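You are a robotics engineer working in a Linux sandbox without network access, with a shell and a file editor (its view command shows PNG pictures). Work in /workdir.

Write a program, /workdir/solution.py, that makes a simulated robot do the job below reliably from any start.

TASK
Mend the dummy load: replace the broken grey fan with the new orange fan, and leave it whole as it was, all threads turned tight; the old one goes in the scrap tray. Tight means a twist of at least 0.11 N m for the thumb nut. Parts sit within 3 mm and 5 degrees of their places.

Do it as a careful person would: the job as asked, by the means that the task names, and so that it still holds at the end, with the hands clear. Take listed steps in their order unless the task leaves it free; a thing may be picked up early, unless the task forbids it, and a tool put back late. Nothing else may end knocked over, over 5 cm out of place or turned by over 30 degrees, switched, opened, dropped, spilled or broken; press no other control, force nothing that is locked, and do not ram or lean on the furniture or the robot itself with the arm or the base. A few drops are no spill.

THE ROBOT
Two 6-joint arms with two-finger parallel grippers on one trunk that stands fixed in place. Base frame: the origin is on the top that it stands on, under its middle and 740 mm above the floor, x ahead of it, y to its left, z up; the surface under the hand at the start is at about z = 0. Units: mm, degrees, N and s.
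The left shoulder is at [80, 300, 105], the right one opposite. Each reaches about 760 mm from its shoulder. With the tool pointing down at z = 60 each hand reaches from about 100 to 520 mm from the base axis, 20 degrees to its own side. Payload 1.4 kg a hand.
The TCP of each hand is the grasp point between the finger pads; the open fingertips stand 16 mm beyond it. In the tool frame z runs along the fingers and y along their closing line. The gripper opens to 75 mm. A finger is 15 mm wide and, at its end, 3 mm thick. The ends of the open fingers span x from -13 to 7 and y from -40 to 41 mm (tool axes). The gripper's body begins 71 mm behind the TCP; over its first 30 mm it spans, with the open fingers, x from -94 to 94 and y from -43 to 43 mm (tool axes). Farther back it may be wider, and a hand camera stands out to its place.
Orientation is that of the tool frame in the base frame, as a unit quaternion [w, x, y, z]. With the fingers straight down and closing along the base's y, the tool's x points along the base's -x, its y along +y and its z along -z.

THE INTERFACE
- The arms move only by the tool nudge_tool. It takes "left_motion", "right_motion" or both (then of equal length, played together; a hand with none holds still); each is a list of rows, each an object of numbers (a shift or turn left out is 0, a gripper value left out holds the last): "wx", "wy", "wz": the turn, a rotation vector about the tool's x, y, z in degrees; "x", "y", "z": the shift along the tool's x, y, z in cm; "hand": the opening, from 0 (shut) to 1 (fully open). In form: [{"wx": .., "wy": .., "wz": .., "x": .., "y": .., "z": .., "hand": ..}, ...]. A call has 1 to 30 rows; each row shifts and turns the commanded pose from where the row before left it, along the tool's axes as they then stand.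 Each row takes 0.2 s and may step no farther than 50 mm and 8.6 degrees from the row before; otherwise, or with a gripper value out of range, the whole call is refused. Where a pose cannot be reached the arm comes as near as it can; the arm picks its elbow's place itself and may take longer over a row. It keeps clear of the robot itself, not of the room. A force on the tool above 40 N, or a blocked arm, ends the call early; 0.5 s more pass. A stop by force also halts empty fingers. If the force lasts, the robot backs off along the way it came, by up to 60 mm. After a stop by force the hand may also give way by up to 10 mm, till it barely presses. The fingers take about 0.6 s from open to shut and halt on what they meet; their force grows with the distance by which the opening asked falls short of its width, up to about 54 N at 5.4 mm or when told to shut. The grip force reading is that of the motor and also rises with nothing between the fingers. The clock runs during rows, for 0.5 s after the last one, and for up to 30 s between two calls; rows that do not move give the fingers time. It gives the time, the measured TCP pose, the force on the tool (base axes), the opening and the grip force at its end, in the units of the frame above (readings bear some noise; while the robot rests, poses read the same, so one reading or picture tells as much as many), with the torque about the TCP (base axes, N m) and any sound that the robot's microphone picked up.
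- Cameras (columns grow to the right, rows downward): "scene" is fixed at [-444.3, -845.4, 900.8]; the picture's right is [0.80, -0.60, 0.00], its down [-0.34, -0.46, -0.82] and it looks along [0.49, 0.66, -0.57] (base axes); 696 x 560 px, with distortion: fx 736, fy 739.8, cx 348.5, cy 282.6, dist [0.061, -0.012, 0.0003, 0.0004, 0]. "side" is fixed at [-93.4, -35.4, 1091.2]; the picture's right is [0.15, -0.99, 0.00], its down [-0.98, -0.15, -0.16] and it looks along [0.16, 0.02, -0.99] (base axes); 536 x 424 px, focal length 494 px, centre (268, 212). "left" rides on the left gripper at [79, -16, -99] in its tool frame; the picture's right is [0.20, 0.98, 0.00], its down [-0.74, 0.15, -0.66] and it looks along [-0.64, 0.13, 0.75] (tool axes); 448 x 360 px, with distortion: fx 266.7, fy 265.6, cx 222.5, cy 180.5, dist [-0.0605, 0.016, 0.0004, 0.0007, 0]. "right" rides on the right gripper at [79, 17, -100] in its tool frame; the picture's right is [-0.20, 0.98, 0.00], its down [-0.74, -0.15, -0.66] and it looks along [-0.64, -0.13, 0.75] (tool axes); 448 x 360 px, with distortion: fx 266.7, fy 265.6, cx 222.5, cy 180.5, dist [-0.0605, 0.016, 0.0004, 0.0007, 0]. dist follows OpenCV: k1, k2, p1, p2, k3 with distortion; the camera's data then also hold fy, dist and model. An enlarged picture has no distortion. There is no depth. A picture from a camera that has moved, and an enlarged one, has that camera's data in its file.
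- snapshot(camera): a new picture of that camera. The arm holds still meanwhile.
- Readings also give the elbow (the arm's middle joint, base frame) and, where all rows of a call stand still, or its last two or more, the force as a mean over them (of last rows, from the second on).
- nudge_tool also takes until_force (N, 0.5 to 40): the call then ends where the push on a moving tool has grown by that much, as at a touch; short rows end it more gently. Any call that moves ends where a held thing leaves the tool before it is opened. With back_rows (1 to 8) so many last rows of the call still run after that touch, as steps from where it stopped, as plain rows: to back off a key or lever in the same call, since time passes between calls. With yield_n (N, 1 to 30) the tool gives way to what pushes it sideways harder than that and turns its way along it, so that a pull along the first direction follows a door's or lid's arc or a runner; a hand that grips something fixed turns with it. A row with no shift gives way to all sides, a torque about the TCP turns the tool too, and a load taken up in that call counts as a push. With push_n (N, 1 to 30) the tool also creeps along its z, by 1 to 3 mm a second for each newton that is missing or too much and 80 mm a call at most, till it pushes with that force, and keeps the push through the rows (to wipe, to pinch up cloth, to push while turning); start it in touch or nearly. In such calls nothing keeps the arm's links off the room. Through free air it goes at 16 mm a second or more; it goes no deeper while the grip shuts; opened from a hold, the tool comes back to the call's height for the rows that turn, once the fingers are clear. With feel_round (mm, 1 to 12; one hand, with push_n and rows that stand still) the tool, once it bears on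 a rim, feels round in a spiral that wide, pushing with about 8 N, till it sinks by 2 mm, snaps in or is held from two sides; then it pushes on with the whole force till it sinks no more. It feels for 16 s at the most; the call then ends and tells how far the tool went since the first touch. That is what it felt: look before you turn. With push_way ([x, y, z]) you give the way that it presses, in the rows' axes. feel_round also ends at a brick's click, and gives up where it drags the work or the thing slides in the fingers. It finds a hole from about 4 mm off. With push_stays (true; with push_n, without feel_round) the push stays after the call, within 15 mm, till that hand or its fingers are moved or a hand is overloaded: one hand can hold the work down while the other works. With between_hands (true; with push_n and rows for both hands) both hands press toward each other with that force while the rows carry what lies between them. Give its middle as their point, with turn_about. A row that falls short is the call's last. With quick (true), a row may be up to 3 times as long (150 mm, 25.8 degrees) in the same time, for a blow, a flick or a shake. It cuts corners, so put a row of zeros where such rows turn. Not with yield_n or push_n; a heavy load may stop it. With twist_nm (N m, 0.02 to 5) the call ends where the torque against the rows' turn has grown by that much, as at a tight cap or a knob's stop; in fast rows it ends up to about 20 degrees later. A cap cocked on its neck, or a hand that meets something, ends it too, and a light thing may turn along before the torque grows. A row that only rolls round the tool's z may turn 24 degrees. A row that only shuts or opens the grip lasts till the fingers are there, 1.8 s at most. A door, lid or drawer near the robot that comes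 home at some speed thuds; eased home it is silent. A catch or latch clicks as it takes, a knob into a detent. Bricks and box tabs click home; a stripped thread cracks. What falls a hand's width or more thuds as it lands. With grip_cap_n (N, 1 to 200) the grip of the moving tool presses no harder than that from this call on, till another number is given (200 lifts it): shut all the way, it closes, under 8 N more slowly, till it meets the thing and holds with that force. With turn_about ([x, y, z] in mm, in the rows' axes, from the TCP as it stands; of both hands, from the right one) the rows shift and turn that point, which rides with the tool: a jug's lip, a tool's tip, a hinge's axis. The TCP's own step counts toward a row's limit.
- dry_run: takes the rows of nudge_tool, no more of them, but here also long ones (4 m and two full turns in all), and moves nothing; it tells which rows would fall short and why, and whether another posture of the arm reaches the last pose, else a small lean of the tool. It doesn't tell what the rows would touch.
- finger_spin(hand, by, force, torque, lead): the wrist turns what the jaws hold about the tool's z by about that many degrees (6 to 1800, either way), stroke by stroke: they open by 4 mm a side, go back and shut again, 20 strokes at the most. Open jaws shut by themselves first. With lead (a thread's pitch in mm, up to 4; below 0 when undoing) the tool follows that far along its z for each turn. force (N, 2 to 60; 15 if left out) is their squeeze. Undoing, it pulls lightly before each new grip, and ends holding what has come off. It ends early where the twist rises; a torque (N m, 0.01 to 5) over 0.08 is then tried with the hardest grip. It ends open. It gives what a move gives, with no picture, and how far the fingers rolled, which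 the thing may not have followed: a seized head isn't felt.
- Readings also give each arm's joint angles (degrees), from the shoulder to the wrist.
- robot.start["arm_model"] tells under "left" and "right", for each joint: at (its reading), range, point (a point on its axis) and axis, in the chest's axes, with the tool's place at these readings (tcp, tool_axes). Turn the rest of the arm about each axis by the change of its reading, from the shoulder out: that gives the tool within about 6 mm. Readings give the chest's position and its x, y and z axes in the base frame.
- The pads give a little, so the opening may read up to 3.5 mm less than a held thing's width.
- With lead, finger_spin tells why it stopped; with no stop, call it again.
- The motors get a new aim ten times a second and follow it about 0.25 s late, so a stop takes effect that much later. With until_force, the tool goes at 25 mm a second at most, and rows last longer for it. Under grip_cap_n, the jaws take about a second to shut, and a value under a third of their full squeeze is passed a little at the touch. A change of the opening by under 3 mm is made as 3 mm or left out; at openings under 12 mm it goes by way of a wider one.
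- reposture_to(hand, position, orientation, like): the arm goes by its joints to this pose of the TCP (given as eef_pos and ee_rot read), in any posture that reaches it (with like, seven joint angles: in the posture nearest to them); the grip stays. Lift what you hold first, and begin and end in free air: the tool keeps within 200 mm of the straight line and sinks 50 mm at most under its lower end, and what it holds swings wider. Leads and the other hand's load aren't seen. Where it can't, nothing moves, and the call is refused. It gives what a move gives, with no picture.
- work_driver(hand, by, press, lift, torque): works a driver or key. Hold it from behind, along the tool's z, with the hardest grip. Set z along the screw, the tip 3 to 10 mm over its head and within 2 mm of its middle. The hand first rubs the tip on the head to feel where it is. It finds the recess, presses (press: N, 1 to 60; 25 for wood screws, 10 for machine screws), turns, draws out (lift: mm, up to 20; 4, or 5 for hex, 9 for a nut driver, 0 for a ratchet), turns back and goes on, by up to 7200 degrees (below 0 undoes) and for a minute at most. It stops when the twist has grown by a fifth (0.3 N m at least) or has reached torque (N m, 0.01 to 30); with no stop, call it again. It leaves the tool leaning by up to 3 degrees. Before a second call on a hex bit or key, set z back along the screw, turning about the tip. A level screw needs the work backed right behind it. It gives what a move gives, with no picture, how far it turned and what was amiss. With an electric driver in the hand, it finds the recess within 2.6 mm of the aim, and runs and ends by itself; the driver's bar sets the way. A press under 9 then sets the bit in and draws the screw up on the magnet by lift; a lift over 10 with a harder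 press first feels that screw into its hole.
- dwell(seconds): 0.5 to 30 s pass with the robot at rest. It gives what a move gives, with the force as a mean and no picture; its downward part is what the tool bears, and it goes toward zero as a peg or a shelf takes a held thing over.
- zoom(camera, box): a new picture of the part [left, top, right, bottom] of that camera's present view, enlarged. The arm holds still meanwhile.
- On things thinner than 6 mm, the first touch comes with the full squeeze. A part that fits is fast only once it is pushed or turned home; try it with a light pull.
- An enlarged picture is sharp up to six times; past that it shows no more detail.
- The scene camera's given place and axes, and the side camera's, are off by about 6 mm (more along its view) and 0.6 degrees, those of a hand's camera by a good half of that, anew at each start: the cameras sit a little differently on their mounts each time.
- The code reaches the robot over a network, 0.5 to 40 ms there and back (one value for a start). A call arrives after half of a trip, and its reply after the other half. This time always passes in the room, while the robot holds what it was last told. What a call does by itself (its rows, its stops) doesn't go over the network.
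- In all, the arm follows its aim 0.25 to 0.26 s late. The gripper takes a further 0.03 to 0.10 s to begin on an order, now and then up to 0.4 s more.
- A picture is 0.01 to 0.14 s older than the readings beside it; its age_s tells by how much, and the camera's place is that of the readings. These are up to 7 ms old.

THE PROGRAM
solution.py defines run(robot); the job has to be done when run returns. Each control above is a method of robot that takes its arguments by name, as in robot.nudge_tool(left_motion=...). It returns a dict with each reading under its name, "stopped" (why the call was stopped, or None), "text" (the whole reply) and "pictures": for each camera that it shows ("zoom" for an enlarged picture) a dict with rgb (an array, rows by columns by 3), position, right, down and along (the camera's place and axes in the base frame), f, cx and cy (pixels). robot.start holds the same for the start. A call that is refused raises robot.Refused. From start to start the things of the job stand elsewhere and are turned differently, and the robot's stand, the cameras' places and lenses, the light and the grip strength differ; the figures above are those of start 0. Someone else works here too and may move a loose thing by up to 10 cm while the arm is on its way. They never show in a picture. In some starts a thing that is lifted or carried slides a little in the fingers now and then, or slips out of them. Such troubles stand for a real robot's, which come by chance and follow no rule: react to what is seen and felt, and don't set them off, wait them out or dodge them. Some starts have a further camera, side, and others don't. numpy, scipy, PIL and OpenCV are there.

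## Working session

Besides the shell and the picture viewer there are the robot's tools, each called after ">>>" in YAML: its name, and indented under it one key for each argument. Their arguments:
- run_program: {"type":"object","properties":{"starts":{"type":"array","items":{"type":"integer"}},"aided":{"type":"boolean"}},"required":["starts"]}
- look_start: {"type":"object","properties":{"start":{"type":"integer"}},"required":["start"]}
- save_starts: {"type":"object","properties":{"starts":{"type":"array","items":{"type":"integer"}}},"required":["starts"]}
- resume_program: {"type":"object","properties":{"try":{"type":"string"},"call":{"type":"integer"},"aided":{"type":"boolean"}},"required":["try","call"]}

Start 0 reads:
time_s: 0.0
left_eef_pos: [306.0, 294.3, 143.4]
left_ee_rot: [-0.002, -0.003, 1.0, -0.007]
left_wrist_force: [0.1, 0.3, -0.2]
left_moment: [0.05, -0.02, -0.02]
left_gripper_width: 75.0
left_grip_force: 0.0
left_joint angles: [0.6, 4.1, 0.0, 96.2, 79.9, 89.2, 0.9]
left_elbow: [99.0, 299.8, 368.1]
right_eef_pos: [397.4, -294.6, 125.3]
right_ee_rot: [-0.005, 0.001, 1.0, 0.005]
right_wrist_force: [0.6, 0.7, 0.3]
right_moment: [0.0, 0.0, 0.02]
right_gripper_width: 75.0
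right_grip_force: 0.1
right_joint angles: [0.5, 25.3, 0.0, 73.5, 81.7, 89.4, 0.7]
right_elbow: [193.0, -298.7, 343.9]
chest position: [0.0, 0.0, 105.1]
chest axes: [[1.0, 0.0, 0.0], [0.0, 1.0, 0.0], [0.0, 0.0, 1.0]]
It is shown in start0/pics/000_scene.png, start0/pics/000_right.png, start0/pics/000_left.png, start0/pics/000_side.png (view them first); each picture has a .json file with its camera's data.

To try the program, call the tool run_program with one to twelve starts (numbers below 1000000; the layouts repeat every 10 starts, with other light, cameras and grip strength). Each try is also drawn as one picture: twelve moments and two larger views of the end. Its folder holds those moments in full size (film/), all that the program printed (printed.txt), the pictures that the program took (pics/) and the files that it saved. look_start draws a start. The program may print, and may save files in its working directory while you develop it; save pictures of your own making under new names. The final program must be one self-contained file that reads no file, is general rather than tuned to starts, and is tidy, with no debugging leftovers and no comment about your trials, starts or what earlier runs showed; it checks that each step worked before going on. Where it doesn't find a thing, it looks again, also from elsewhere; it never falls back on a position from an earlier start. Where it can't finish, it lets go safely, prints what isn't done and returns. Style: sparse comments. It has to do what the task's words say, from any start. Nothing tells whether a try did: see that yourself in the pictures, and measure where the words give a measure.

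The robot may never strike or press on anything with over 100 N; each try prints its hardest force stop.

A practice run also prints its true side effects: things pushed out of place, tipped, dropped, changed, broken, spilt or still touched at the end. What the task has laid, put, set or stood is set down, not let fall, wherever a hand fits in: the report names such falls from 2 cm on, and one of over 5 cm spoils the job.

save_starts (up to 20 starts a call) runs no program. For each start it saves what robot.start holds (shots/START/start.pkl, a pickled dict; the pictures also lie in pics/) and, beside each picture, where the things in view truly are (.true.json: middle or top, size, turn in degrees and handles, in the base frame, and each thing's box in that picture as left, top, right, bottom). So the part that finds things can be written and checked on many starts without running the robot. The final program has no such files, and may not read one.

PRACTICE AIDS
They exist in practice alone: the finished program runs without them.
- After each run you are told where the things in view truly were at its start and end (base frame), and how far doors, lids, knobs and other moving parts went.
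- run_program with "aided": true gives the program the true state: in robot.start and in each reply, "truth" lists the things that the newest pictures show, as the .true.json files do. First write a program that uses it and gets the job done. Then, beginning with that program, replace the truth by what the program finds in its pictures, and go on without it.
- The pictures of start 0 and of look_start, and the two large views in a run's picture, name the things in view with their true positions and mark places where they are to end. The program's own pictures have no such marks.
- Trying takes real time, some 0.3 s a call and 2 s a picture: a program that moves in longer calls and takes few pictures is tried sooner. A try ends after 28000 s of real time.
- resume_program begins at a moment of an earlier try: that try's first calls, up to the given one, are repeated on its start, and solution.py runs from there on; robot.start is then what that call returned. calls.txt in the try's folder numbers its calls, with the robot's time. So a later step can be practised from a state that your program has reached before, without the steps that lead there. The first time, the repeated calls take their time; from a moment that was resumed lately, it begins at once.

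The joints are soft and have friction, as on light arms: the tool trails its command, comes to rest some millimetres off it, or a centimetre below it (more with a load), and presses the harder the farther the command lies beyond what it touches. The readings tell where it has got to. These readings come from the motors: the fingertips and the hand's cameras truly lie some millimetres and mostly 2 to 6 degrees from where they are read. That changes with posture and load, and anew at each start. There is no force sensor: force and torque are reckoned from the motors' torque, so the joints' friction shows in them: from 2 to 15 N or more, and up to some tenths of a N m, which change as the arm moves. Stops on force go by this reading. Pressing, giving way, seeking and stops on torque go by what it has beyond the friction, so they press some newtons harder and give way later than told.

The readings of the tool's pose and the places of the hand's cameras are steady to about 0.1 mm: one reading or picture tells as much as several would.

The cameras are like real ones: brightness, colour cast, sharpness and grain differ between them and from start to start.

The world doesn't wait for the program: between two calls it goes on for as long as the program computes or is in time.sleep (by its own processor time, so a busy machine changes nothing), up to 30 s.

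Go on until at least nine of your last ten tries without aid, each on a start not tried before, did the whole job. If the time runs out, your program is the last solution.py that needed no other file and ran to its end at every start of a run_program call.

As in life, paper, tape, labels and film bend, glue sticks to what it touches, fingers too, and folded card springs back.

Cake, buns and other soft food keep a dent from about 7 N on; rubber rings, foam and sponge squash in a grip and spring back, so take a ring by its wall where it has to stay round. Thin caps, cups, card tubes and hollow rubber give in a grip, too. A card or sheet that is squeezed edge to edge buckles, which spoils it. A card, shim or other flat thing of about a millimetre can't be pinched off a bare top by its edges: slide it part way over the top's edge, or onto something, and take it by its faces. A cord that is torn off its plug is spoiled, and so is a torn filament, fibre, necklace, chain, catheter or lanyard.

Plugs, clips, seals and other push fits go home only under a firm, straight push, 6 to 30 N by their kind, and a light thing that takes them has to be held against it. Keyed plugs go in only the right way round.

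```bash
cd /workdir; ls -laR . | head -50; cat start0/pics/*.json; nproc; free -g; python3 -V; pip list 2>/dev/null
```

```text
.:
total 16
drwxr-xr-x  4 agent agent 4096 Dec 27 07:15 .
drwxr-xr-x 22 root  root  4096 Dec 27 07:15 ..
drwxr-xr-x  2 agent agent 4096 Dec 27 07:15 pics
drwxr-xr-x  3 agent agent 4096 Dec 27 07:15 start0

./pics:
total 8
drwxr-xr-x 2 agent agent 4096 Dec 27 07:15 .
drwxr-xr-x 4 agent agent 4096 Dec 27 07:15 ..

./start0:
total 12
drwxr-xr-x 3 agent agent 4096 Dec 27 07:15 .
drwxr-xr-x 4 agent agent 4096 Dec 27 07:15 ..
drwxr-xr-x 2 agent agent 4096 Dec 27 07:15 pics

./start0/pics:
total 1252
drwxr-xr-x 2 agent agent   4096 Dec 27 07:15 .
drwxr-xr-x 3 agent agent   4096 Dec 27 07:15 ..
-rw-r--r-- 1 agent agent    272 Jan  1  1970 000_left.json
-rw-r--r-- 1 agent agent 229331 Jan  1  1970 000_left.png
-rw-r--r-- 1 agent agent    274 Jan  1  1970 000_right.json
-rw-r--r-- 1 agent agent 210638 Jan  1  1970 000_right.png
-rw-r--r-- 1 agent agent    273 Jan  1  1970 000_scene.json
-rw-r--r-- 1 agent agent 479145 Jan  1  1970 000_scene.png
-rw-r--r-- 1 agent agent    195 Jan  1  1970 000_side.json
-rw-r--r-- 1 agent agent 335819 Jan  1  1970 000_side.png
{"position": [227.5, 279.0, 242.6], "right": [-0.2083, 0.978, -0.0105], "down": [0.7398, 0.1645, 0.6524], "along": [0.6397, 0.1281, -0.7578], "f": 266.7, "cx": 222.5, "cy": 180.5, "fy": 265.6, "dist": [-0.0605, 0.016, 0.0004, 0.0007, 0], "model": "radial", "age_s": 0.042}{"position": [319.5, -279.8, 226.6], "right": [0.2051, 0.9787, 0.0099], "down": [0.7456, -0.1627, 0.6462], "along": [0.6341, -0.1251, -0.7631], "f": 266.7, "cx": 222.5, "cy": 180.5, "fy": 265.6, "dist": [-0.0605, 0.016, 0.0004, 0.0007, 0], "model": "radial", "age_s": 0.035}{"position": [-444.3, -845.4, 900.8], "right": [0.8007, -0.5991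, 0.0], "down": [-0.3444, -0.4603, -0.8182], "along": [0.4902, 0.6551, -0.5749], "f": 736.0, "cx": 348.5, "cy": 282.6, "fy": 739.8, "dist": [0.061, -0.012, 0.0003, 0.0004, 0], "model": "radial", "age_s": 0.045}{"position": [-93.4, -35.4, 1091.2], "right": [0.1483, -0.9889, 0.0], "down": [-0.9758, -0.1463, -0.1628], "along": [0.161, 0.0241, -0.9867], "f": 493.6, "cx": 268.0, "cy": 212.0, "age_s": 0.018}2
               total        used        free      shared  buff/cache   available
Mem:               3           0           3           0           0           3
Swap:              0           0           0
Python 3.13.15
```

View /workdir/start0/pics/000_scene.png

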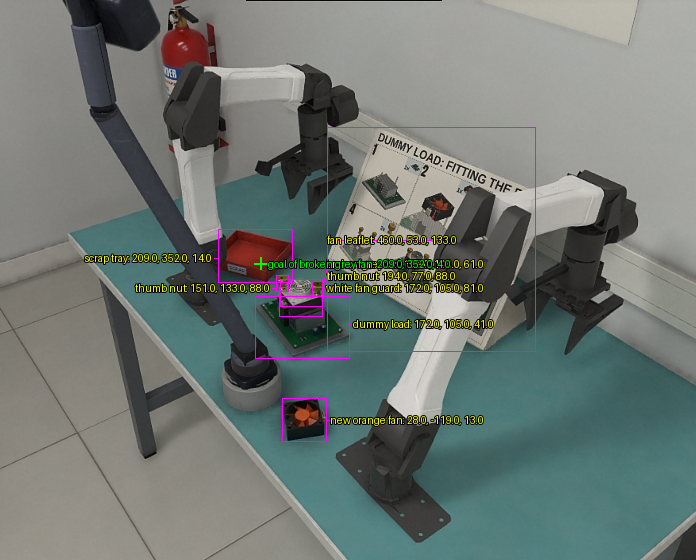

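View /workdir/start0/pics/000_side.png

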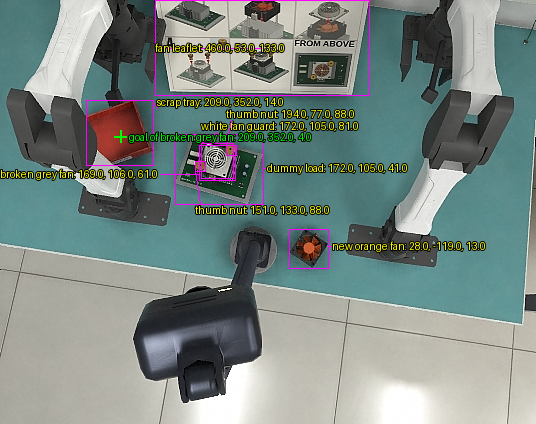

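View /workdir/start0/pics/000_left.png

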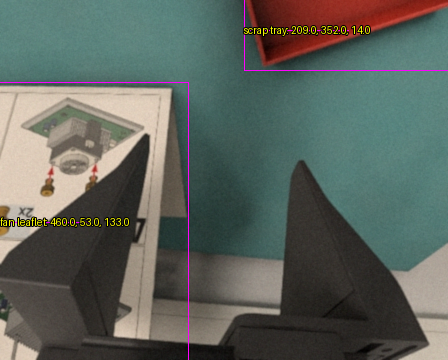

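View /workdir/start0/pics/000_right.png

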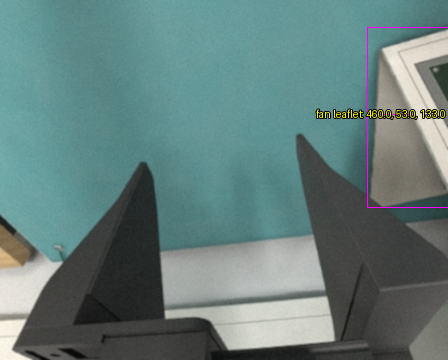

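>>> save_starts:
  starts: [0,1,2,3,4,5,6,7,8,9,10,11,12,13,14,15,16,17,18,19]

```text
shots/0: start.pkl, pics/000_scene.true.json, pics/000_right.true.json, pics/000_left.true.json, pics/000_side.true.json
shots/1: start.pkl, pics/000_scene.true.json, pics/000_right.true.json, pics/000_left.true.json, pics/000_side.true.json
shots/2: start.pkl, pics/000_scene.true.json, pics/000_right.true.json, pics/000_left.true.json, pics/000_side.true.json
shots/3: start.pkl, pics/000_scene.true.json, pics/000_right.true.json, pics/000_left.true.json, pics/000_side.true.json
shots/4: start.pkl, pics/000_scene.true.json, pics/000_right.true.json, pics/000_left.true.json, pics/000_side.true.json
shots/5: start.pkl, pics/000_scene.true.json, pics/000_right.true.json, pics/000_left.true.json, pics/000_side.true.json
shots/6: start.pkl, pics/000_scene.true.json, pics/000_right.true.json, pics/000_left.true.json, pics/000_side.true.json
shots/7: start.pkl, pics/000_scene.true.json, pics/000_right.true.json, pics/000_left.true.json, pics/000_side.true.json
shots/8: start.pkl, pics/000_scene.true.json, pics/000_right.true.json, pics/000_left.true.json, pics/000_side.true.json
shots/9: start.pkl, pics/000_scene.true.json, pics/000_right.true.json, pics/000_left.true.json, pics/000_side.true.json
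shots/10: start.pkl, pics/000_scene.true.json, pics/000_right.true.json, pics/000_left.true.json, pics/000_side.true.json
shots/11: start.pkl, pics/000_scene.true.json, pics/000_right.true.json, pics/000_left.true.json, pics/000_side.true.json
shots/12: start.pkl, pics/000_scene.true.json, pics/000_right.true.json, pics/000_left.true.json, pics/000_side.true.json
shots/13: start.pkl, pics/000_scene.true.json, pics/000_right.true.json, pics/000_left.true.json, pics/000_side.true.json
shots/14: start.pkl, pics/000_scene.true.json, pics/000_right.true.json, pics/000_left.true.json, pics/000_side.true.json
shots/15: start.pkl, pics/000_scene.true.json, pics/000_right.true.json, pics/000_left.true.json, pics/000_side.true.json
shots/16: start.pkl, pics/000_scene.true.json, pics/000_right.true.json, pics/000_left.true.json, pics/000_side.true.json
shots/17: start.pkl, pics/000_scene.true.json, pics/000_right.true.json, pics/000_left.true.json, pics/000_side.true.json
shots/18: start.pkl, pics/000_scene.true.json, pics/000_right.true.json, pics/000_left.true.json, pics/000_side.true.json
shots/19: start.pkl, pics/000_scene.true.json, pics/000_right.true.json, pics/000_left.true.json, pics/000_side.true.json
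```

```bash
cd /workdir; ls -R shots/0 shots/1; cat shots/0/pics/000_scene.true.json; echo; python3 -c "
import pickle,pprint
s=pickle.load(open('shots/0/start.pkl','rb'))
for k,v in s.items():
    if k=='pictures':
        for c,p in v.items(): print(c,{a:(b if a!='rgb' else b.shape) for a,b in p.items()})
    else: print(k, repr(v))
"; python3 -c "
import numpy, scipy, cv2, PIL; print(numpy.__version__, scipy.__version__, cv2.__version__, PIL.__version__)
import matplotlib"; which gcc g++
```

```text
shots/0:
pics
start.pkl

shots/0/pics:
000_left.json
000_left.png
000_left.true.json
000_right.json
000_right.png
000_right.true.json
000_scene.json
000_scene.png
000_scene.true.json
000_side.json
000_side.png
000_side.true.json

shots/1:
pics
start.pkl

shots/1/pics:
000_left.json
000_left.png
000_left.true.json
000_right.json
000_right.png
000_right.true.json
000_scene.json
000_scene.png
000_scene.true.json
000_side.json
000_side.png
000_side.true.json
{"time_s": 0.0, "things": [{"name": "dummy load", "centre": [172.0, 105.0, 41.0], "size": [170.0, 120.0, 82.0], "yaw": -97.0, "tilt": 0, "foot_top_z": [0.0, 82.0], "box": [255, 296, 349, 358]}, {"name": "new orange fan", "centre": [28.0, -119.0, 13.0], "size": [60.0, 67.0, 25.0], "yaw": 65.0, "tilt": 0, "foot_top_z": [0.0, 25.0], "box": [282, 398, 326, 441]}, {"name": "white fan guard", "centre": [172.0, 105.0, 81.0], "size": [60.0, 60.0, 15.0], "yaw": -97.0, "tilt": 0, "foot_top_z": [73.0, 88.0], "box": [280, 279, 322, 306]}, {"name": "thumb nut", "centre": [151.0, 133.0, 88.0], "size": [21.0, 21.0, 24.0], "yaw": -97.0, "tilt": 0, "foot_top_z": [76.0, 100.0], "box": [276, 275, 288, 291]}, {"name": "thumb nut", "centre": [194.0, 77.0, 88.0], "size": [21.0, 21.0, 24.0], "yaw": -97.0, "tilt": 0, "foot_top_z": [76.0, 100.0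], "box": [312, 281, 323, 296]}, {"name": "broken grey fan", "centre": [169.0, 106.0, 61.0], "size": [60.0, 67.0, 25.0], "yaw": -97.0, "tilt": 0, "foot_top_z": [48.0, 73.0], "box": [279, 287, 322, 316]}, {"name": "scrap tray", "top": [209.0, 352.0, 4.0], "size": [132.0, 112.0], "yaw": -61.0}, {"name": "scrap tray", "centre": [209.0, 352.0, 14.0], "size": [140.0, 120.0, 28.0], "yaw": -61.0, "tilt": 0, "foot_top_z": [0.0, 28.0], "box": [218, 229, 292, 282]}, {"name": "fan leaflet", "centre": [460.0, 53.0, 133.0], "size": [420.0, 193.0, 265.0], "yaw": -82.0, "tilt": 0, "foot_top_z": [0.0, 265.0], "box": [327, 127, 535, 351]}]}
stopped None
text 'time_s: 0.0\nleft_eef_pos: [306.0, 294.3, 143.4]\nleft_ee_rot: [-0.002, -0.003, 1.0, -0.007]\nleft_wrist_force: [0.1, 0.3, -0.2]\nleft_moment: [0.05, -0.02, -0.02]\nleft_gripper_width: 75.0\nleft_grip_force: 0.0\nleft_joint angles: [0.6, 4.1, 0.0, 96.2, 79.9, 89.2, 0.9]\nleft_elbow: [99.0, 299.8, 368.1]\nright_eef_pos: [397.4, -294.6, 125.3]\nright_ee_rot: [-0.005, 0.001, 1.0, 0.005]\nright_wrist_force: [0.6, 0.7, 0.3]\nright_moment: [0.0, 0.0, 0.02]\nright_gripper_width: 75.0\nright_grip_force: 0.1\nright_joint angles: [0.5, 25.3, 0.0, 73.5, 81.7, 89.4, 0.7]\nright_elbow: [193.0, -298.7, 343.9]\nchest position: [0.0, 0.0, 105.1]\nchest axes: [[1.0, 0.0, 0.0], [0.0, 1.0, 0.0], [0.0, 0.0, 1.0]]'
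time_s 0.0
left_eef_pos [306.0, 294.3, 143.4]
left_ee_rot [-0.002, -0.003, 1.0, -0.007]
left_wrist_force [0.1, 0.3, -0.2]
left_moment [0.05, -0.02, -0.02]
left_gripper_width 75.0
left_grip_force 0.0
left_joint angles [0.6, 4.1, 0.0, 96.2, 79.9, 89.2, 0.9]
left_elbow [99.0, 299.8, 368.1]
right_eef_pos [397.4, -294.6, 125.3]
right_ee_rot [-0.005, 0.001, 1.0, 0.005]
right_wrist_force [0.6, 0.7, 0.3]
right_moment [0.0, 0.0, 0.02]
right_gripper_width 75.0
right_grip_force 0.1
right_joint angles [0.5, 25.3, 0.0, 73.5, 81.7, 89.4, 0.7]
right_elbow [193.0, -298.7, 343.9]
chest position [0.0, 0.0, 105.1]
chest axes [[1.0, 0.0, 0.0], [0.0, 1.0, 0.0], [0.0, 0.0, 1.0]]
scene {'position': array([-444.3, -845.4,  900.8]), 'right': array([ 0.8007, -0.5991,  0.    ]), 'down': array([-0.3444, -0.4603, -0.8182]), 'along': array([ 0.4902,  0.6551, -0.5749]), 'f': 736.0, 'cx': 348.5, 'cy': 282.6, 'fy': 739.8, 'dist': array([ 0.061 , -0.012 ,  0.0003,  0.0004,  0.    ]), 'model': 'radial', 'age_s': 0.045, 'rgb': (560, 696, 3)}
right {'position': array([ 319.5, -279.8,  226.6]), 'right': array([0.2051, 0.9787, 0.0099]), 'down': array([ 0.7456, -0.1627,  0.6462]), 'along': array([ 0.6341, -0.1251, -0.7631]), 'f': 266.7, 'cx': 222.5, 'cy': 180.5, 'fy': 265.6, 'dist': array([-0.0605,  0.016 ,  0.0004,  0.0007,  0.    ]), 'model': 'radial', 'age_s': 0.035, 'rgb': (360, 448, 3)}
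left {'position': array([227.5, 279. , 242.6]), 'right': array([-0.2083,  0.978 , -0.0105]), 'down': array([0.7398, 0.1645, 0.6524]), 'along': array([ 0.6397,  0.1281, -0.7578]), 'f': 266.7, 'cx': 222.5, 'cy': 180.5, 'fy': 265.6, 'dist': array([-0.0605,  0.016 ,  0.0004,  0.0007,  0.    ]), 'model': 'radial', 'age_s': 0.042, 'rgb': (360, 448, 3)}
side {'position': array([ -93.4,  -35.4, 1091.2]), 'right': array([ 0.1483, -0.9889,  0.    ]), 'down': array([-0.9758, -0.1463, -0.1628]), 'along': array([ 0.161 ,  0.0241, -0.9867]), 'f': 493.6, 'cx': 268.0, 'cy': 212.0, 'age_s': 0.018, 'rgb': (424, 536, 3)}
arm_model {'left': {'at': [0.64, 4.12, 0.0, 96.18, 79.86, 89.21, 0.93], 'range': [[-148.0, 173.0], [-88.0, 118.0], [0.0, 0.0], [2.0, 175.0], [-88.0, 88.0], [2.0, 178.0], [-118.0, 118.0]], 'point': [[60.0, 300.0, -40.9], [80.0, 299.8, 0.0], [80.0, 299.8, 0.0], [99.0, 299.5, 263.4], [350.7, 296.7, 278.6], [390.0, 296.3, 204.5], [350.4, 296.3, 169.3]], 'axis': [[0.0, 0.0, -1.0], [0.0111, 0.9999, 0.0], [0.0, 0.0, 0.0], [0.0111, 0.9999, 0.0], [0.0111, 0.9999, 0.0], [0.9999, -0.0111, -0.0027], [0.0029, 0.0137, 0.9999]], 'slides': [False, False, False, False, False, False, False], 'tcp': [306.0, 294.3, 38.4], 'tool_axes': [[-1.0, -0.005, 0.0029], [-0.0051, 0.9999, -0.0137], [-0.0029, -0.0137, -0.9999]]}, 'right': {'at': [0.54, 25.34, 0.0, 73.54, 81.75, 89.41, 0.68], 'range': [[-148.0, 173.0], [-88.0, 118.0], [0.0, 0.0], [2.0, 175.0], [-88.0, 88.0], [2.0, 178.0], [-118.0, 118.0]], 'point': [[60.0, -300.0, -40.9], [80.0, -299.8, 0.0], [80.0, -299.8, 0.0], [193.0, -298.7, 238.6], [444.3, -296.3, 260.1], [483.0, -296.0, 185.7], [443.1, -296.0, 150.8]], 'axis': [[0.0, 0.0, 1.0], [-0.0095, 1.0, 0.0], [0.0, 0.0, 0.0], [-0.0095, 1.0, 0.0], [-0.0095, 1.0, 0.0], [-0.9999, -0.0095, 0.0109],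 [-0.011, 0.0102, -0.9999]], 'slides': [False, False, False, False, False, False, False], 'tcp': [397.6, -294.6, 20.3], 'tool_axes': [[-0.9999, 0.0023, 0.0111], [0.0024, 0.9999, 0.0102], [-0.011, 0.0102, -0.9999]]}}
2.3.5 1.16.1 4.12.0 12.3.0Traceback (most recent call last):
  File "<string>", line 3, in <module>
    import matplotlib
ModuleNotFoundError: No module named 'matplotlib'
which: no gcc in (/usr/local/sbin:/usr/local/bin:/usr/sbin:/usr/bin:/sbin:/bin)
which: no g++ in (/usr/local/sbin:/usr/local/bin:/usr/sbin:/usr/bin:/sbin:/bin)
```

```bash
cd /workdir; python3 -c "
import pickle,json,glob,cv2,numpy as np
for i in range(20):
    s=pickle.load(open(f'shots/{i}/start.pkl','rb'))
    th={}
    print(i,list(s['pictures']), s['left_eef_pos'], s['right_eef_pos'], s['pictures']['scene']['position'],s['pictures']['scene']['rgb'].shape, s['pictures']['scene']['f'], s['pictures'].get('side',{}).get('position'), s['pictures']['left']['rgb'].shape, s['pictures']['left']['f'], s['arm_model']['left']['point'][0])
    seen=set()
    for f in glob.glob(f'shots/{i}/pics/*.true.json'):
        for t in json.load(open(f))['things']:
            if 'centre' in t:
                k=(t['name'],tuple(t['centre']))
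                if k not in seen:
                    seen.add(k); 
                    if i<12: print('    ',t['name'],t['centre'],t['size'],t['yaw'],t['foot_top_z'])
"

```

```text
0 ['scene', 'right', 'left', 'side'] [306.0, 294.3, 143.4] [397.4, -294.6, 125.3] [-444.3 -845.4  900.8] (560, 696, 3) 736.0 [ -93.4  -35.4 1091.2] (360, 448, 3) 266.7 [60.0, 300.0, -40.9]
     dummy load [172.0, 105.0, 41.0] [170.0, 120.0, 82.0] -97.0 [0.0, 82.0]
     new orange fan [28.0, -119.0, 13.0] [60.0, 67.0, 25.0] 65.0 [0.0, 25.0]
     white fan guard [172.0, 105.0, 81.0] [60.0, 60.0, 15.0] -97.0 [73.0, 88.0]
     thumb nut [151.0, 133.0, 88.0] [21.0, 21.0, 24.0] -97.0 [76.0, 100.0]
     thumb nut [194.0, 77.0, 88.0] [21.0, 21.0, 24.0] -97.0 [76.0, 100.0]
     broken grey fan [169.0, 106.0, 61.0] [60.0, 67.0, 25.0] -97.0 [48.0, 73.0]
     scrap tray [209.0, 352.0, 14.0] [140.0, 120.0, 28.0] -61.0 [0.0, 28.0]
     fan leaflet [460.0, 53.0, 133.0] [420.0, 193.0, 265.0] -82.0 [0.0, 265.0]
1 ['scene', 'right', 'left', 'side'] [305.1, 295.0, 129.3] [398.2, -294.1, 125.5] [-275.2 -350.7  871.8] (560, 696, 3) 682.3 [ 313.6  104.  1056. ] (360, 448, 3) 266.7 [60.0, 300.0, -40.9]
     dummy load [171.0, 69.0, 41.0] [170.0, 120.0, 82.0] -62.0 [0.0, 82.0]
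     new orange fan [101.0, -149.0, 13.0] [60.0, 67.0, 25.0] -140.0 [0.0, 25.0]
     white fan guard [171.0, 69.0, 81.0] [60.0, 60.0, 15.0] -62.0 [73.0, 88.0]
     thumb nut [137.0, 79.0, 88.0] [21.0, 21.0, 24.0] -62.0 [76.0, 100.0]
     thumb nut [205.0, 58.0, 88.0] [21.0, 21.0, 24.0] -62.0 [76.0, 100.0]
     broken grey fan [168.0, 67.0, 61.0] [60.0, 67.0, 25.0] -62.0 [48.0, 73.0]
     scrap tray [236.0, 324.0, 14.0] [140.0, 120.0, 28.0] -78.0 [0.0, 28.0]
     fan leaflet [449.0, 195.0, 133.0] [420.0, 193.0, 265.0] -94.0 [0.0, 265.0]
2 ['scene', 'right', 'left', 'side'] [397.2, 293.9, 117.5] [397.4, -294.3, 125.0] [ 624.8 1296.   982.5] (560, 696, 3) 736.0 [343.4 166.8 984.1] (360, 448, 3) 266.7 [60.0, 300.0, -40.9]
     dummy load [190.0, 20.0, 41.0] [170.0, 120.0, 82.0] 137.0 [0.0, 82.0]
     new orange fan [233.0, 248.0, 13.0] [60.0, 67.0, 25.0] 10.0 [0.0, 25.0]
     white fan guard [190.0, 20.0, 81.0] [60.0, 60.0, 15.0] 137.0 [73.0, 88.0]
     thumb nut [225.0, 21.0, 88.0] [21.0, 21.0, 24.0] 137.0 [76.0, 100.0]
     thumb nut [155.0, 18.0, 88.0] [21.0, 21.0, 24.0] 137.0 [76.0, 100.0]
     broken grey fan [192.0, 22.0, 61.0] [60.0, 67.0, 25.0] 137.0 [48.0, 73.0]
     scrap tray [277.0, -204.0, 14.0] [140.0, 120.0, 28.0] 87.0 [0.0, 28.0]
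3 ['scene', 'right', 'left', 'side'] [397.6, 294.0, 113.6] [301.7, -242.8, 180.4] [-221.5 -272.3  771.3] (560, 696, 3) 736.0 [ 461.7 1208.3  334.7] (360, 448, 3) 266.7 [60.0, 300.0, -40.9]
     dummy load [342.0, 303.0, 41.0] [170.0, 120.0, 82.0] -79.0 [0.0, 82.0]
     new orange fan [135.0, 28.0, 13.0] [60.0, 67.0, 25.0] 62.0 [0.0, 25.0]
     white fan guard [342.0, 303.0, 81.0] [60.0, 60.0, 15.0] -79.0 [73.0, 88.0]
     thumb nut [313.0, 322.0, 88.0] [21.0, 21.0, 24.0] -79.0 [76.0, 100.0]
     thumb nut [372.0, 283.0, 88.0] [21.0, 21.0, 24.0] -79.0 [76.0, 100.0]
     broken grey fan [339.0, 302.0, 61.0] [60.0, 67.0, 25.0] -79.0 [48.0, 73.0]
     fan leaflet [534.0, 117.0, 133.0] [420.0, 193.0, 265.0] -124.0 [0.0, 265.0]
     scrap tray [436.0, 555.0, 14.0] [140.0, 120.0, 28.0] -111.0 [0.0, 28.0]
4 ['scene', 'right', 'left', 'side'] [396.9, 293.8, 127.6] [300.8, -242.6, 178.9] [1000.7  632.3 1203.5] (560, 696, 3) 736.0 [ 665.2 1430.8  552.6] (360, 448, 3) 266.7 [60.0, 300.0, -40.9]
     dummy load [332.0, 331.0, 41.0] [170.0, 120.0, 82.0] -169.0 [0.0, 82.0]
     new orange fan [140.0, 47.0, 13.0] [60.0, 67.0, 25.0] 89.0 [0.0, 25.0]
     white fan guard [332.0, 331.0, 81.0] [60.0, 60.0, 15.0] -169.0 [73.0, 88.0]
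     thumb nut [352.0, 361.0, 88.0] [21.0, 21.0, 24.0] -169.0 [76.0, 100.0]
     thumb nut [313.0, 302.0, 88.0] [21.0, 21.0, 24.0] -169.0 [76.0, 100.0]
     broken grey fan [332.0, 335.0, 61.0] [60.0, 67.0, 25.0] -169.0 [48.0, 73.0]
     fan leaflet [479.0, 134.0, 133.0] [420.0, 193.0, 265.0] -140.0 [0.0, 265.0]
     scrap tray [446.0, 518.0, 14.0] [140.0, 120.0, 28.0] -133.0 [0.0, 28.0]
5 ['scene', 'right', 'left', 'side'] [397.7, 294.3, 135.2] [301.4, -242.9, 179.3] [-511.  -381.   923.1] (560, 696, 3) 736.0 [1047.1 1234.7  579.5] (360, 448, 3) 266.7 [60.0, 300.0, -40.9]
     dummy load [338.0, 317.0, 41.0] [170.0, 120.0, 82.0] -99.0 [0.0, 82.0]
     new orange fan [212.0, 89.0, 13.0] [60.0, 67.0, 25.0] 34.0 [0.0, 25.0]
     white fan guard [338.0, 317.0, 81.0] [60.0, 60.0, 15.0] -99.0 [73.0, 88.0]
     thumb nut [318.0, 345.0, 88.0] [21.0, 21.0, 24.0] -99.0 [76.0, 100.0]
     thumb nut [359.0, 288.0, 88.0] [21.0, 21.0, 24.0] -99.0 [76.0, 100.0]
     broken grey fan [335.0, 317.0, 61.0] [60.0, 67.0, 25.0] -99.0 [48.0, 73.0]
     scrap tray [491.0, 497.0, 14.0] [140.0, 120.0, 28.0] -128.0 [0.0, 28.0]
     fan leaflet [463.0, 39.0, 133.0] [420.0, 193.0, 265.0] -153.0 [0.0, 265.0]
6 ['scene', 'right', 'left', 'side'] [397.2, 294.1, 118.8] [306.0, -294.8, 126.5] [-524.1 -799.7  795.9] (560, 696, 3) 736.0 [-125.   116.   981.6] (360, 448, 3) 266.7 [60.0, 300.0, -40.9]
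     dummy load [170.0, -21.0, 41.0] [170.0, 120.0, 82.0] -119.0 [0.0, 82.0]
     new orange fan [243.0, -321.0, 13.0] [60.0, 67.0, 25.0] 28.0 [0.0, 25.0]
     white fan guard [170.0, -21.0, 81.0] [60.0, 60.0, 15.0] -119.0 [73.0, 88.0]
     thumb nut [160.0, 13.0, 88.0] [21.0, 21.0, 24.0] -119.0 [76.0, 100.0]
     thumb nut [179.0, -55.0, 88.0] [21.0, 21.0, 24.0] -119.0 [76.0, 100.0]
     broken grey fan [167.0, -20.0, 61.0] [60.0, 67.0, 25.0] -119.0 [48.0, 73.0]
     scrap tray [256.0, 260.0, 14.0] [140.0, 120.0, 28.0] -82.0 [0.0, 28.0]
     fan leaflet [454.0, -116.0, 133.0] [420.0, 193.0, 265.0] -92.0 [0.0, 265.0]
7 ['scene', 'right', 'left', 'side'] [397.5, 293.7, 127.7] [301.1, -242.9, 179.4] [-688.8 -103.8  945. ] (560, 696, 3) 725.5 [ 227.5  704.8 1381.2] (360, 448, 3) 266.7 [60.0, 300.0, -40.9]
     dummy load [325.0, 254.0, 41.0] [170.0, 120.0, 82.0] -112.0 [0.0, 82.0]
     new orange fan [105.0, 78.0, 13.0] [60.0, 67.0, 25.0] 112.0 [0.0, 25.0]
     white fan guard [325.0, 254.0, 81.0] [60.0, 60.0, 15.0] -112.0 [73.0, 88.0]
     thumb nut [311.0, 286.0, 88.0] [21.0, 21.0, 24.0] -112.0 [76.0, 100.0]
     thumb nut [339.0, 221.0, 88.0] [21.0, 21.0, 24.0] -112.0 [76.0, 100.0]
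     broken grey fan [322.0, 255.0, 61.0] [60.0, 67.0, 25.0] -112.0 [48.0, 73.0]
     scrap tray [384.0, 493.0, 14.0] [140.0, 120.0, 28.0] -167.0 [0.0, 28.0]
     fan leaflet [563.0, 115.0, 133.0] [420.0, 193.0, 265.0] -141.0 [0.0, 265.0]
8 ['scene', 'right', 'left', 'side'] [397.2, 293.8, 121.4] [305.8, -295.1, 127.8] [-273.4  869.6  871.5] (560, 696, 3) 736.0 [-54.7  91.3 992.4] (360, 448, 3) 266.7 [60.0, 300.0, -40.9]
     dummy load [184.0, -133.0, 41.0] [170.0, 120.0, 82.0] -45.0 [0.0, 82.0]
     new orange fan [261.0, 52.0, 13.0] [60.0, 67.0, 25.0] 66.0 [0.0, 25.0]
     white fan guard [184.0, -133.0, 81.0] [60.0, 60.0, 15.0] -45.0 [73.0, 88.0]
     thumb nut [149.0, -133.0, 88.0] [21.0, 21.0, 24.0] -45.0 [76.0, 100.0]
     thumb nut [219.0, -133.0, 88.0] [21.0, 21.0, 24.0] -45.0 [76.0, 100.0]
     broken grey fan [182.0, -136.0, 61.0] [60.0, 67.0, 25.0] -45.0 [48.0, 73.0]
     scrap tray [172.0, 184.0, 14.0] [140.0, 120.0, 28.0] -89.0 [0.0, 28.0]
     fan leaflet [452.0, -41.0, 133.0] [420.0, 193.0, 265.0] -98.0 [0.0, 265.0]
9 ['scene', 'right', 'left', 'side'] [308.5, 294.6, 121.6] [398.0, -294.6, 125.3] [ -69.5 -617.8  707.8] (560, 696, 3) 705.0 [ -41.6 -121.6 1042.6] (360, 448, 3) 266.7 [60.0, 300.0, -40.9]
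     dummy load [167.0, 124.0, 41.0] [170.0, 120.0, 82.0] -68.0 [0.0, 82.0]
     new orange fan [186.0, -73.0, 13.0] [60.0, 67.0, 25.0] 153.0 [0.0, 25.0]
     white fan guard [167.0, 124.0, 81.0] [60.0, 60.0, 15.0] -68.0 [73.0, 88.0]
     thumb nut [135.0, 139.0, 88.0] [21.0, 21.0, 24.0] -68.0 [76.0, 100.0]
     thumb nut [200.0, 110.0, 88.0] [21.0, 21.0, 24.0] -68.0 [76.0, 100.0]
     broken grey fan [164.0, 123.0, 61.0] [60.0, 67.0, 25.0] -68.0 [48.0, 73.0]
     scrap tray [219.0, 392.0, 14.0] [140.0, 120.0, 28.0] -90.0 [0.0, 28.0]
     fan leaflet [463.0, 52.0, 133.0] [420.0, 193.0, 265.0] -75.0 [0.0, 265.0]
10 ['scene', 'right', 'left', 'side'] [305.9, 294.2, 143.4] [397.4, -294.4, 125.4] [-198.3 -628.5 1217.6] (560, 696, 3) 736.0 [-113.9  191.7 1085. ] (360, 448, 3) 266.7 [60.0, 300.0, -40.9]
     dummy load [172.0, 105.0, 41.0] [170.0, 120.0, 82.0] -97.0 [0.0, 82.0]
     new orange fan [28.0, -119.0, 13.0] [60.0, 67.0, 25.0] 65.0 [0.0, 25.0]
     white fan guard [172.0, 105.0, 81.0] [60.0, 60.0, 15.0] -97.0 [73.0, 88.0]
     thumb nut [151.0, 133.0, 88.0] [21.0, 21.0, 24.0] -97.0 [76.0, 100.0]
     thumb nut [194.0, 77.0, 88.0] [21.0, 21.0, 24.0] -97.0 [76.0, 100.0]
     broken grey fan [169.0, 106.0, 61.0] [60.0, 67.0, 25.0] -97.0 [48.0, 73.0]
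     scrap tray [209.0, 352.0, 14.0] [140.0, 120.0, 28.0] -61.0 [0.0, 28.0]
     fan leaflet [460.0, 53.0, 133.0] [420.0, 193.0, 265.0] -82.0 [0.0, 265.0]
11 ['scene', 'right', 'left', 'side'] [305.4, 294.8, 129.3] [398.5, -294.2, 125.9] [-609.4 -678.7  866.6] (560, 696, 3) 736.0 [-112.1   -6.2 1043.3] (360, 448, 3) 266.7 [60.0, 300.0, -40.9]
     dummy load [171.0, 69.0, 41.0] [170.0, 120.0, 82.0] -62.0 [0.0, 82.0]
     new orange fan [101.0, -149.0, 13.0] [60.0, 67.0, 25.0] -140.0 [0.0, 25.0]
     white fan guard [171.0, 69.0, 81.0] [60.0, 60.0, 15.0] -62.0 [73.0, 88.0]
     thumb nut [137.0, 79.0, 88.0] [21.0, 21.0, 24.0] -62.0 [76.0, 100.0]
     thumb nut [205.0, 58.0, 88.0] [21.0, 21.0, 24.0] -62.0 [76.0, 100.0]
     broken grey fan [168.0, 67.0, 61.0] [60.0, 67.0, 25.0] -62.0 [48.0, 73.0]
     scrap tray [236.0, 324.0, 14.0] [140.0, 120.0, 28.0] -78.0 [0.0, 28.0]
     fan leaflet [449.0, 195.0, 133.0] [420.0, 193.0, 265.0] -94.0 [0.0, 265.0]
12 ['scene', 'right', 'left', 'side'] [397.4, 294.0, 117.8] [397.8, -294.5, 125.1] [-189.1 -897.8  816.7] (560, 696, 3) 736.0 [ 395.  -203.7  966.3] (360, 448, 3) 266.7 [60.0, 300.0, -40.9]
13 ['scene', 'right', 'left', 'side'] [397.8, 294.0, 113.1] [301.7, -242.9, 180.5] [ 170.6 1106.2  641.4] (560, 696, 3) 652.5 [ 450.5   70.5 1115. ] (360, 448, 3) 266.7 [60.0, 300.0, -40.9]
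14 ['scene', 'right', 'left', 'side'] [397.2, 294.2, 127.9] [301.0, -242.7, 178.8] [448.4 852.8 891.1] (560, 696, 3) 580.2 [ 520.2 1468.6  541.1] (360, 448, 3) 266.7 [60.0, 300.0, -40.9]
15 ['scene', 'right', 'left', 'side'] [397.6, 294.5, 135.4] [301.5, -242.9, 179.4] [591.4 919.3 776.6] (560, 696, 3) 704.9 [ 937.1 1823.5 1567.4] (360, 448, 3) 266.7 [60.0, 300.0, -40.9]
16 ['scene', 'right', 'left', 'side'] [397.6, 294.1, 118.7] [305.6, -294.9, 126.6] [-680.5 1040.7 1054.8] (560, 696, 3) 736.0 [-89.5  91.4 996.7] (360, 448, 3) 266.7 [60.0, 300.0, -40.9]
17 ['scene', 'right', 'left', 'side'] [397.3, 293.7, 127.6] [301.0, -242.8, 179.6] [-518.9  127.1  643.9] (560, 696, 3) 508.7 [ 608.4   74.5 1043.9] (360, 448, 3) 266.7 [60.0, 300.0, -40.9]
18 ['scene', 'right', 'left', 'side'] [397.0, 293.9, 121.2] [305.7, -295.3, 127.6] [-143.7  648.6  622.6] (560, 696, 3) 674.4 [-65.7 -35.1 994.1] (360, 448, 3) 266.7 [60.0, 300.0, -40.9]
19 ['scene', 'right', 'left', 'side'] [308.4, 294.5, 121.6] [398.0, -294.7, 125.1] [ -50.2 -664.   647.7] (560, 696, 3) 719.1 [-974.8 1217.   598.4] (360, 448, 3) 266.7 [60.0, 300.0, -40.9]
```

```bash
cd /workdir; mkdir -p v; python3 -c "
import pickle,json,glob,cv2,numpy as np
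for n,rng in enumerate([range(0,6),range(6,12)]):
    ims=[]
    for i in rng:
        s=pickle.load(open(f'shots/{i}/start.pkl','rb'))
        im=s['pictures']['scene']['rgb'][:,:,::-1]
        c=np.zeros((600,760,3),np.uint8); h,w=min(600,im.shape[0]),min(760,im.shape[1]); c[:h,:w]=im[:h,:w]
        cv2.putText(c,str(i),(10,30),0,1,(0,0,255),2)
        ims.append(c)
    cv2.imwrite(f'v/scenes{n}.png',np.vstack([np.hstack(ims[:3]),np.hstack(ims[3:])]))
"

```

```text
(no output)
```

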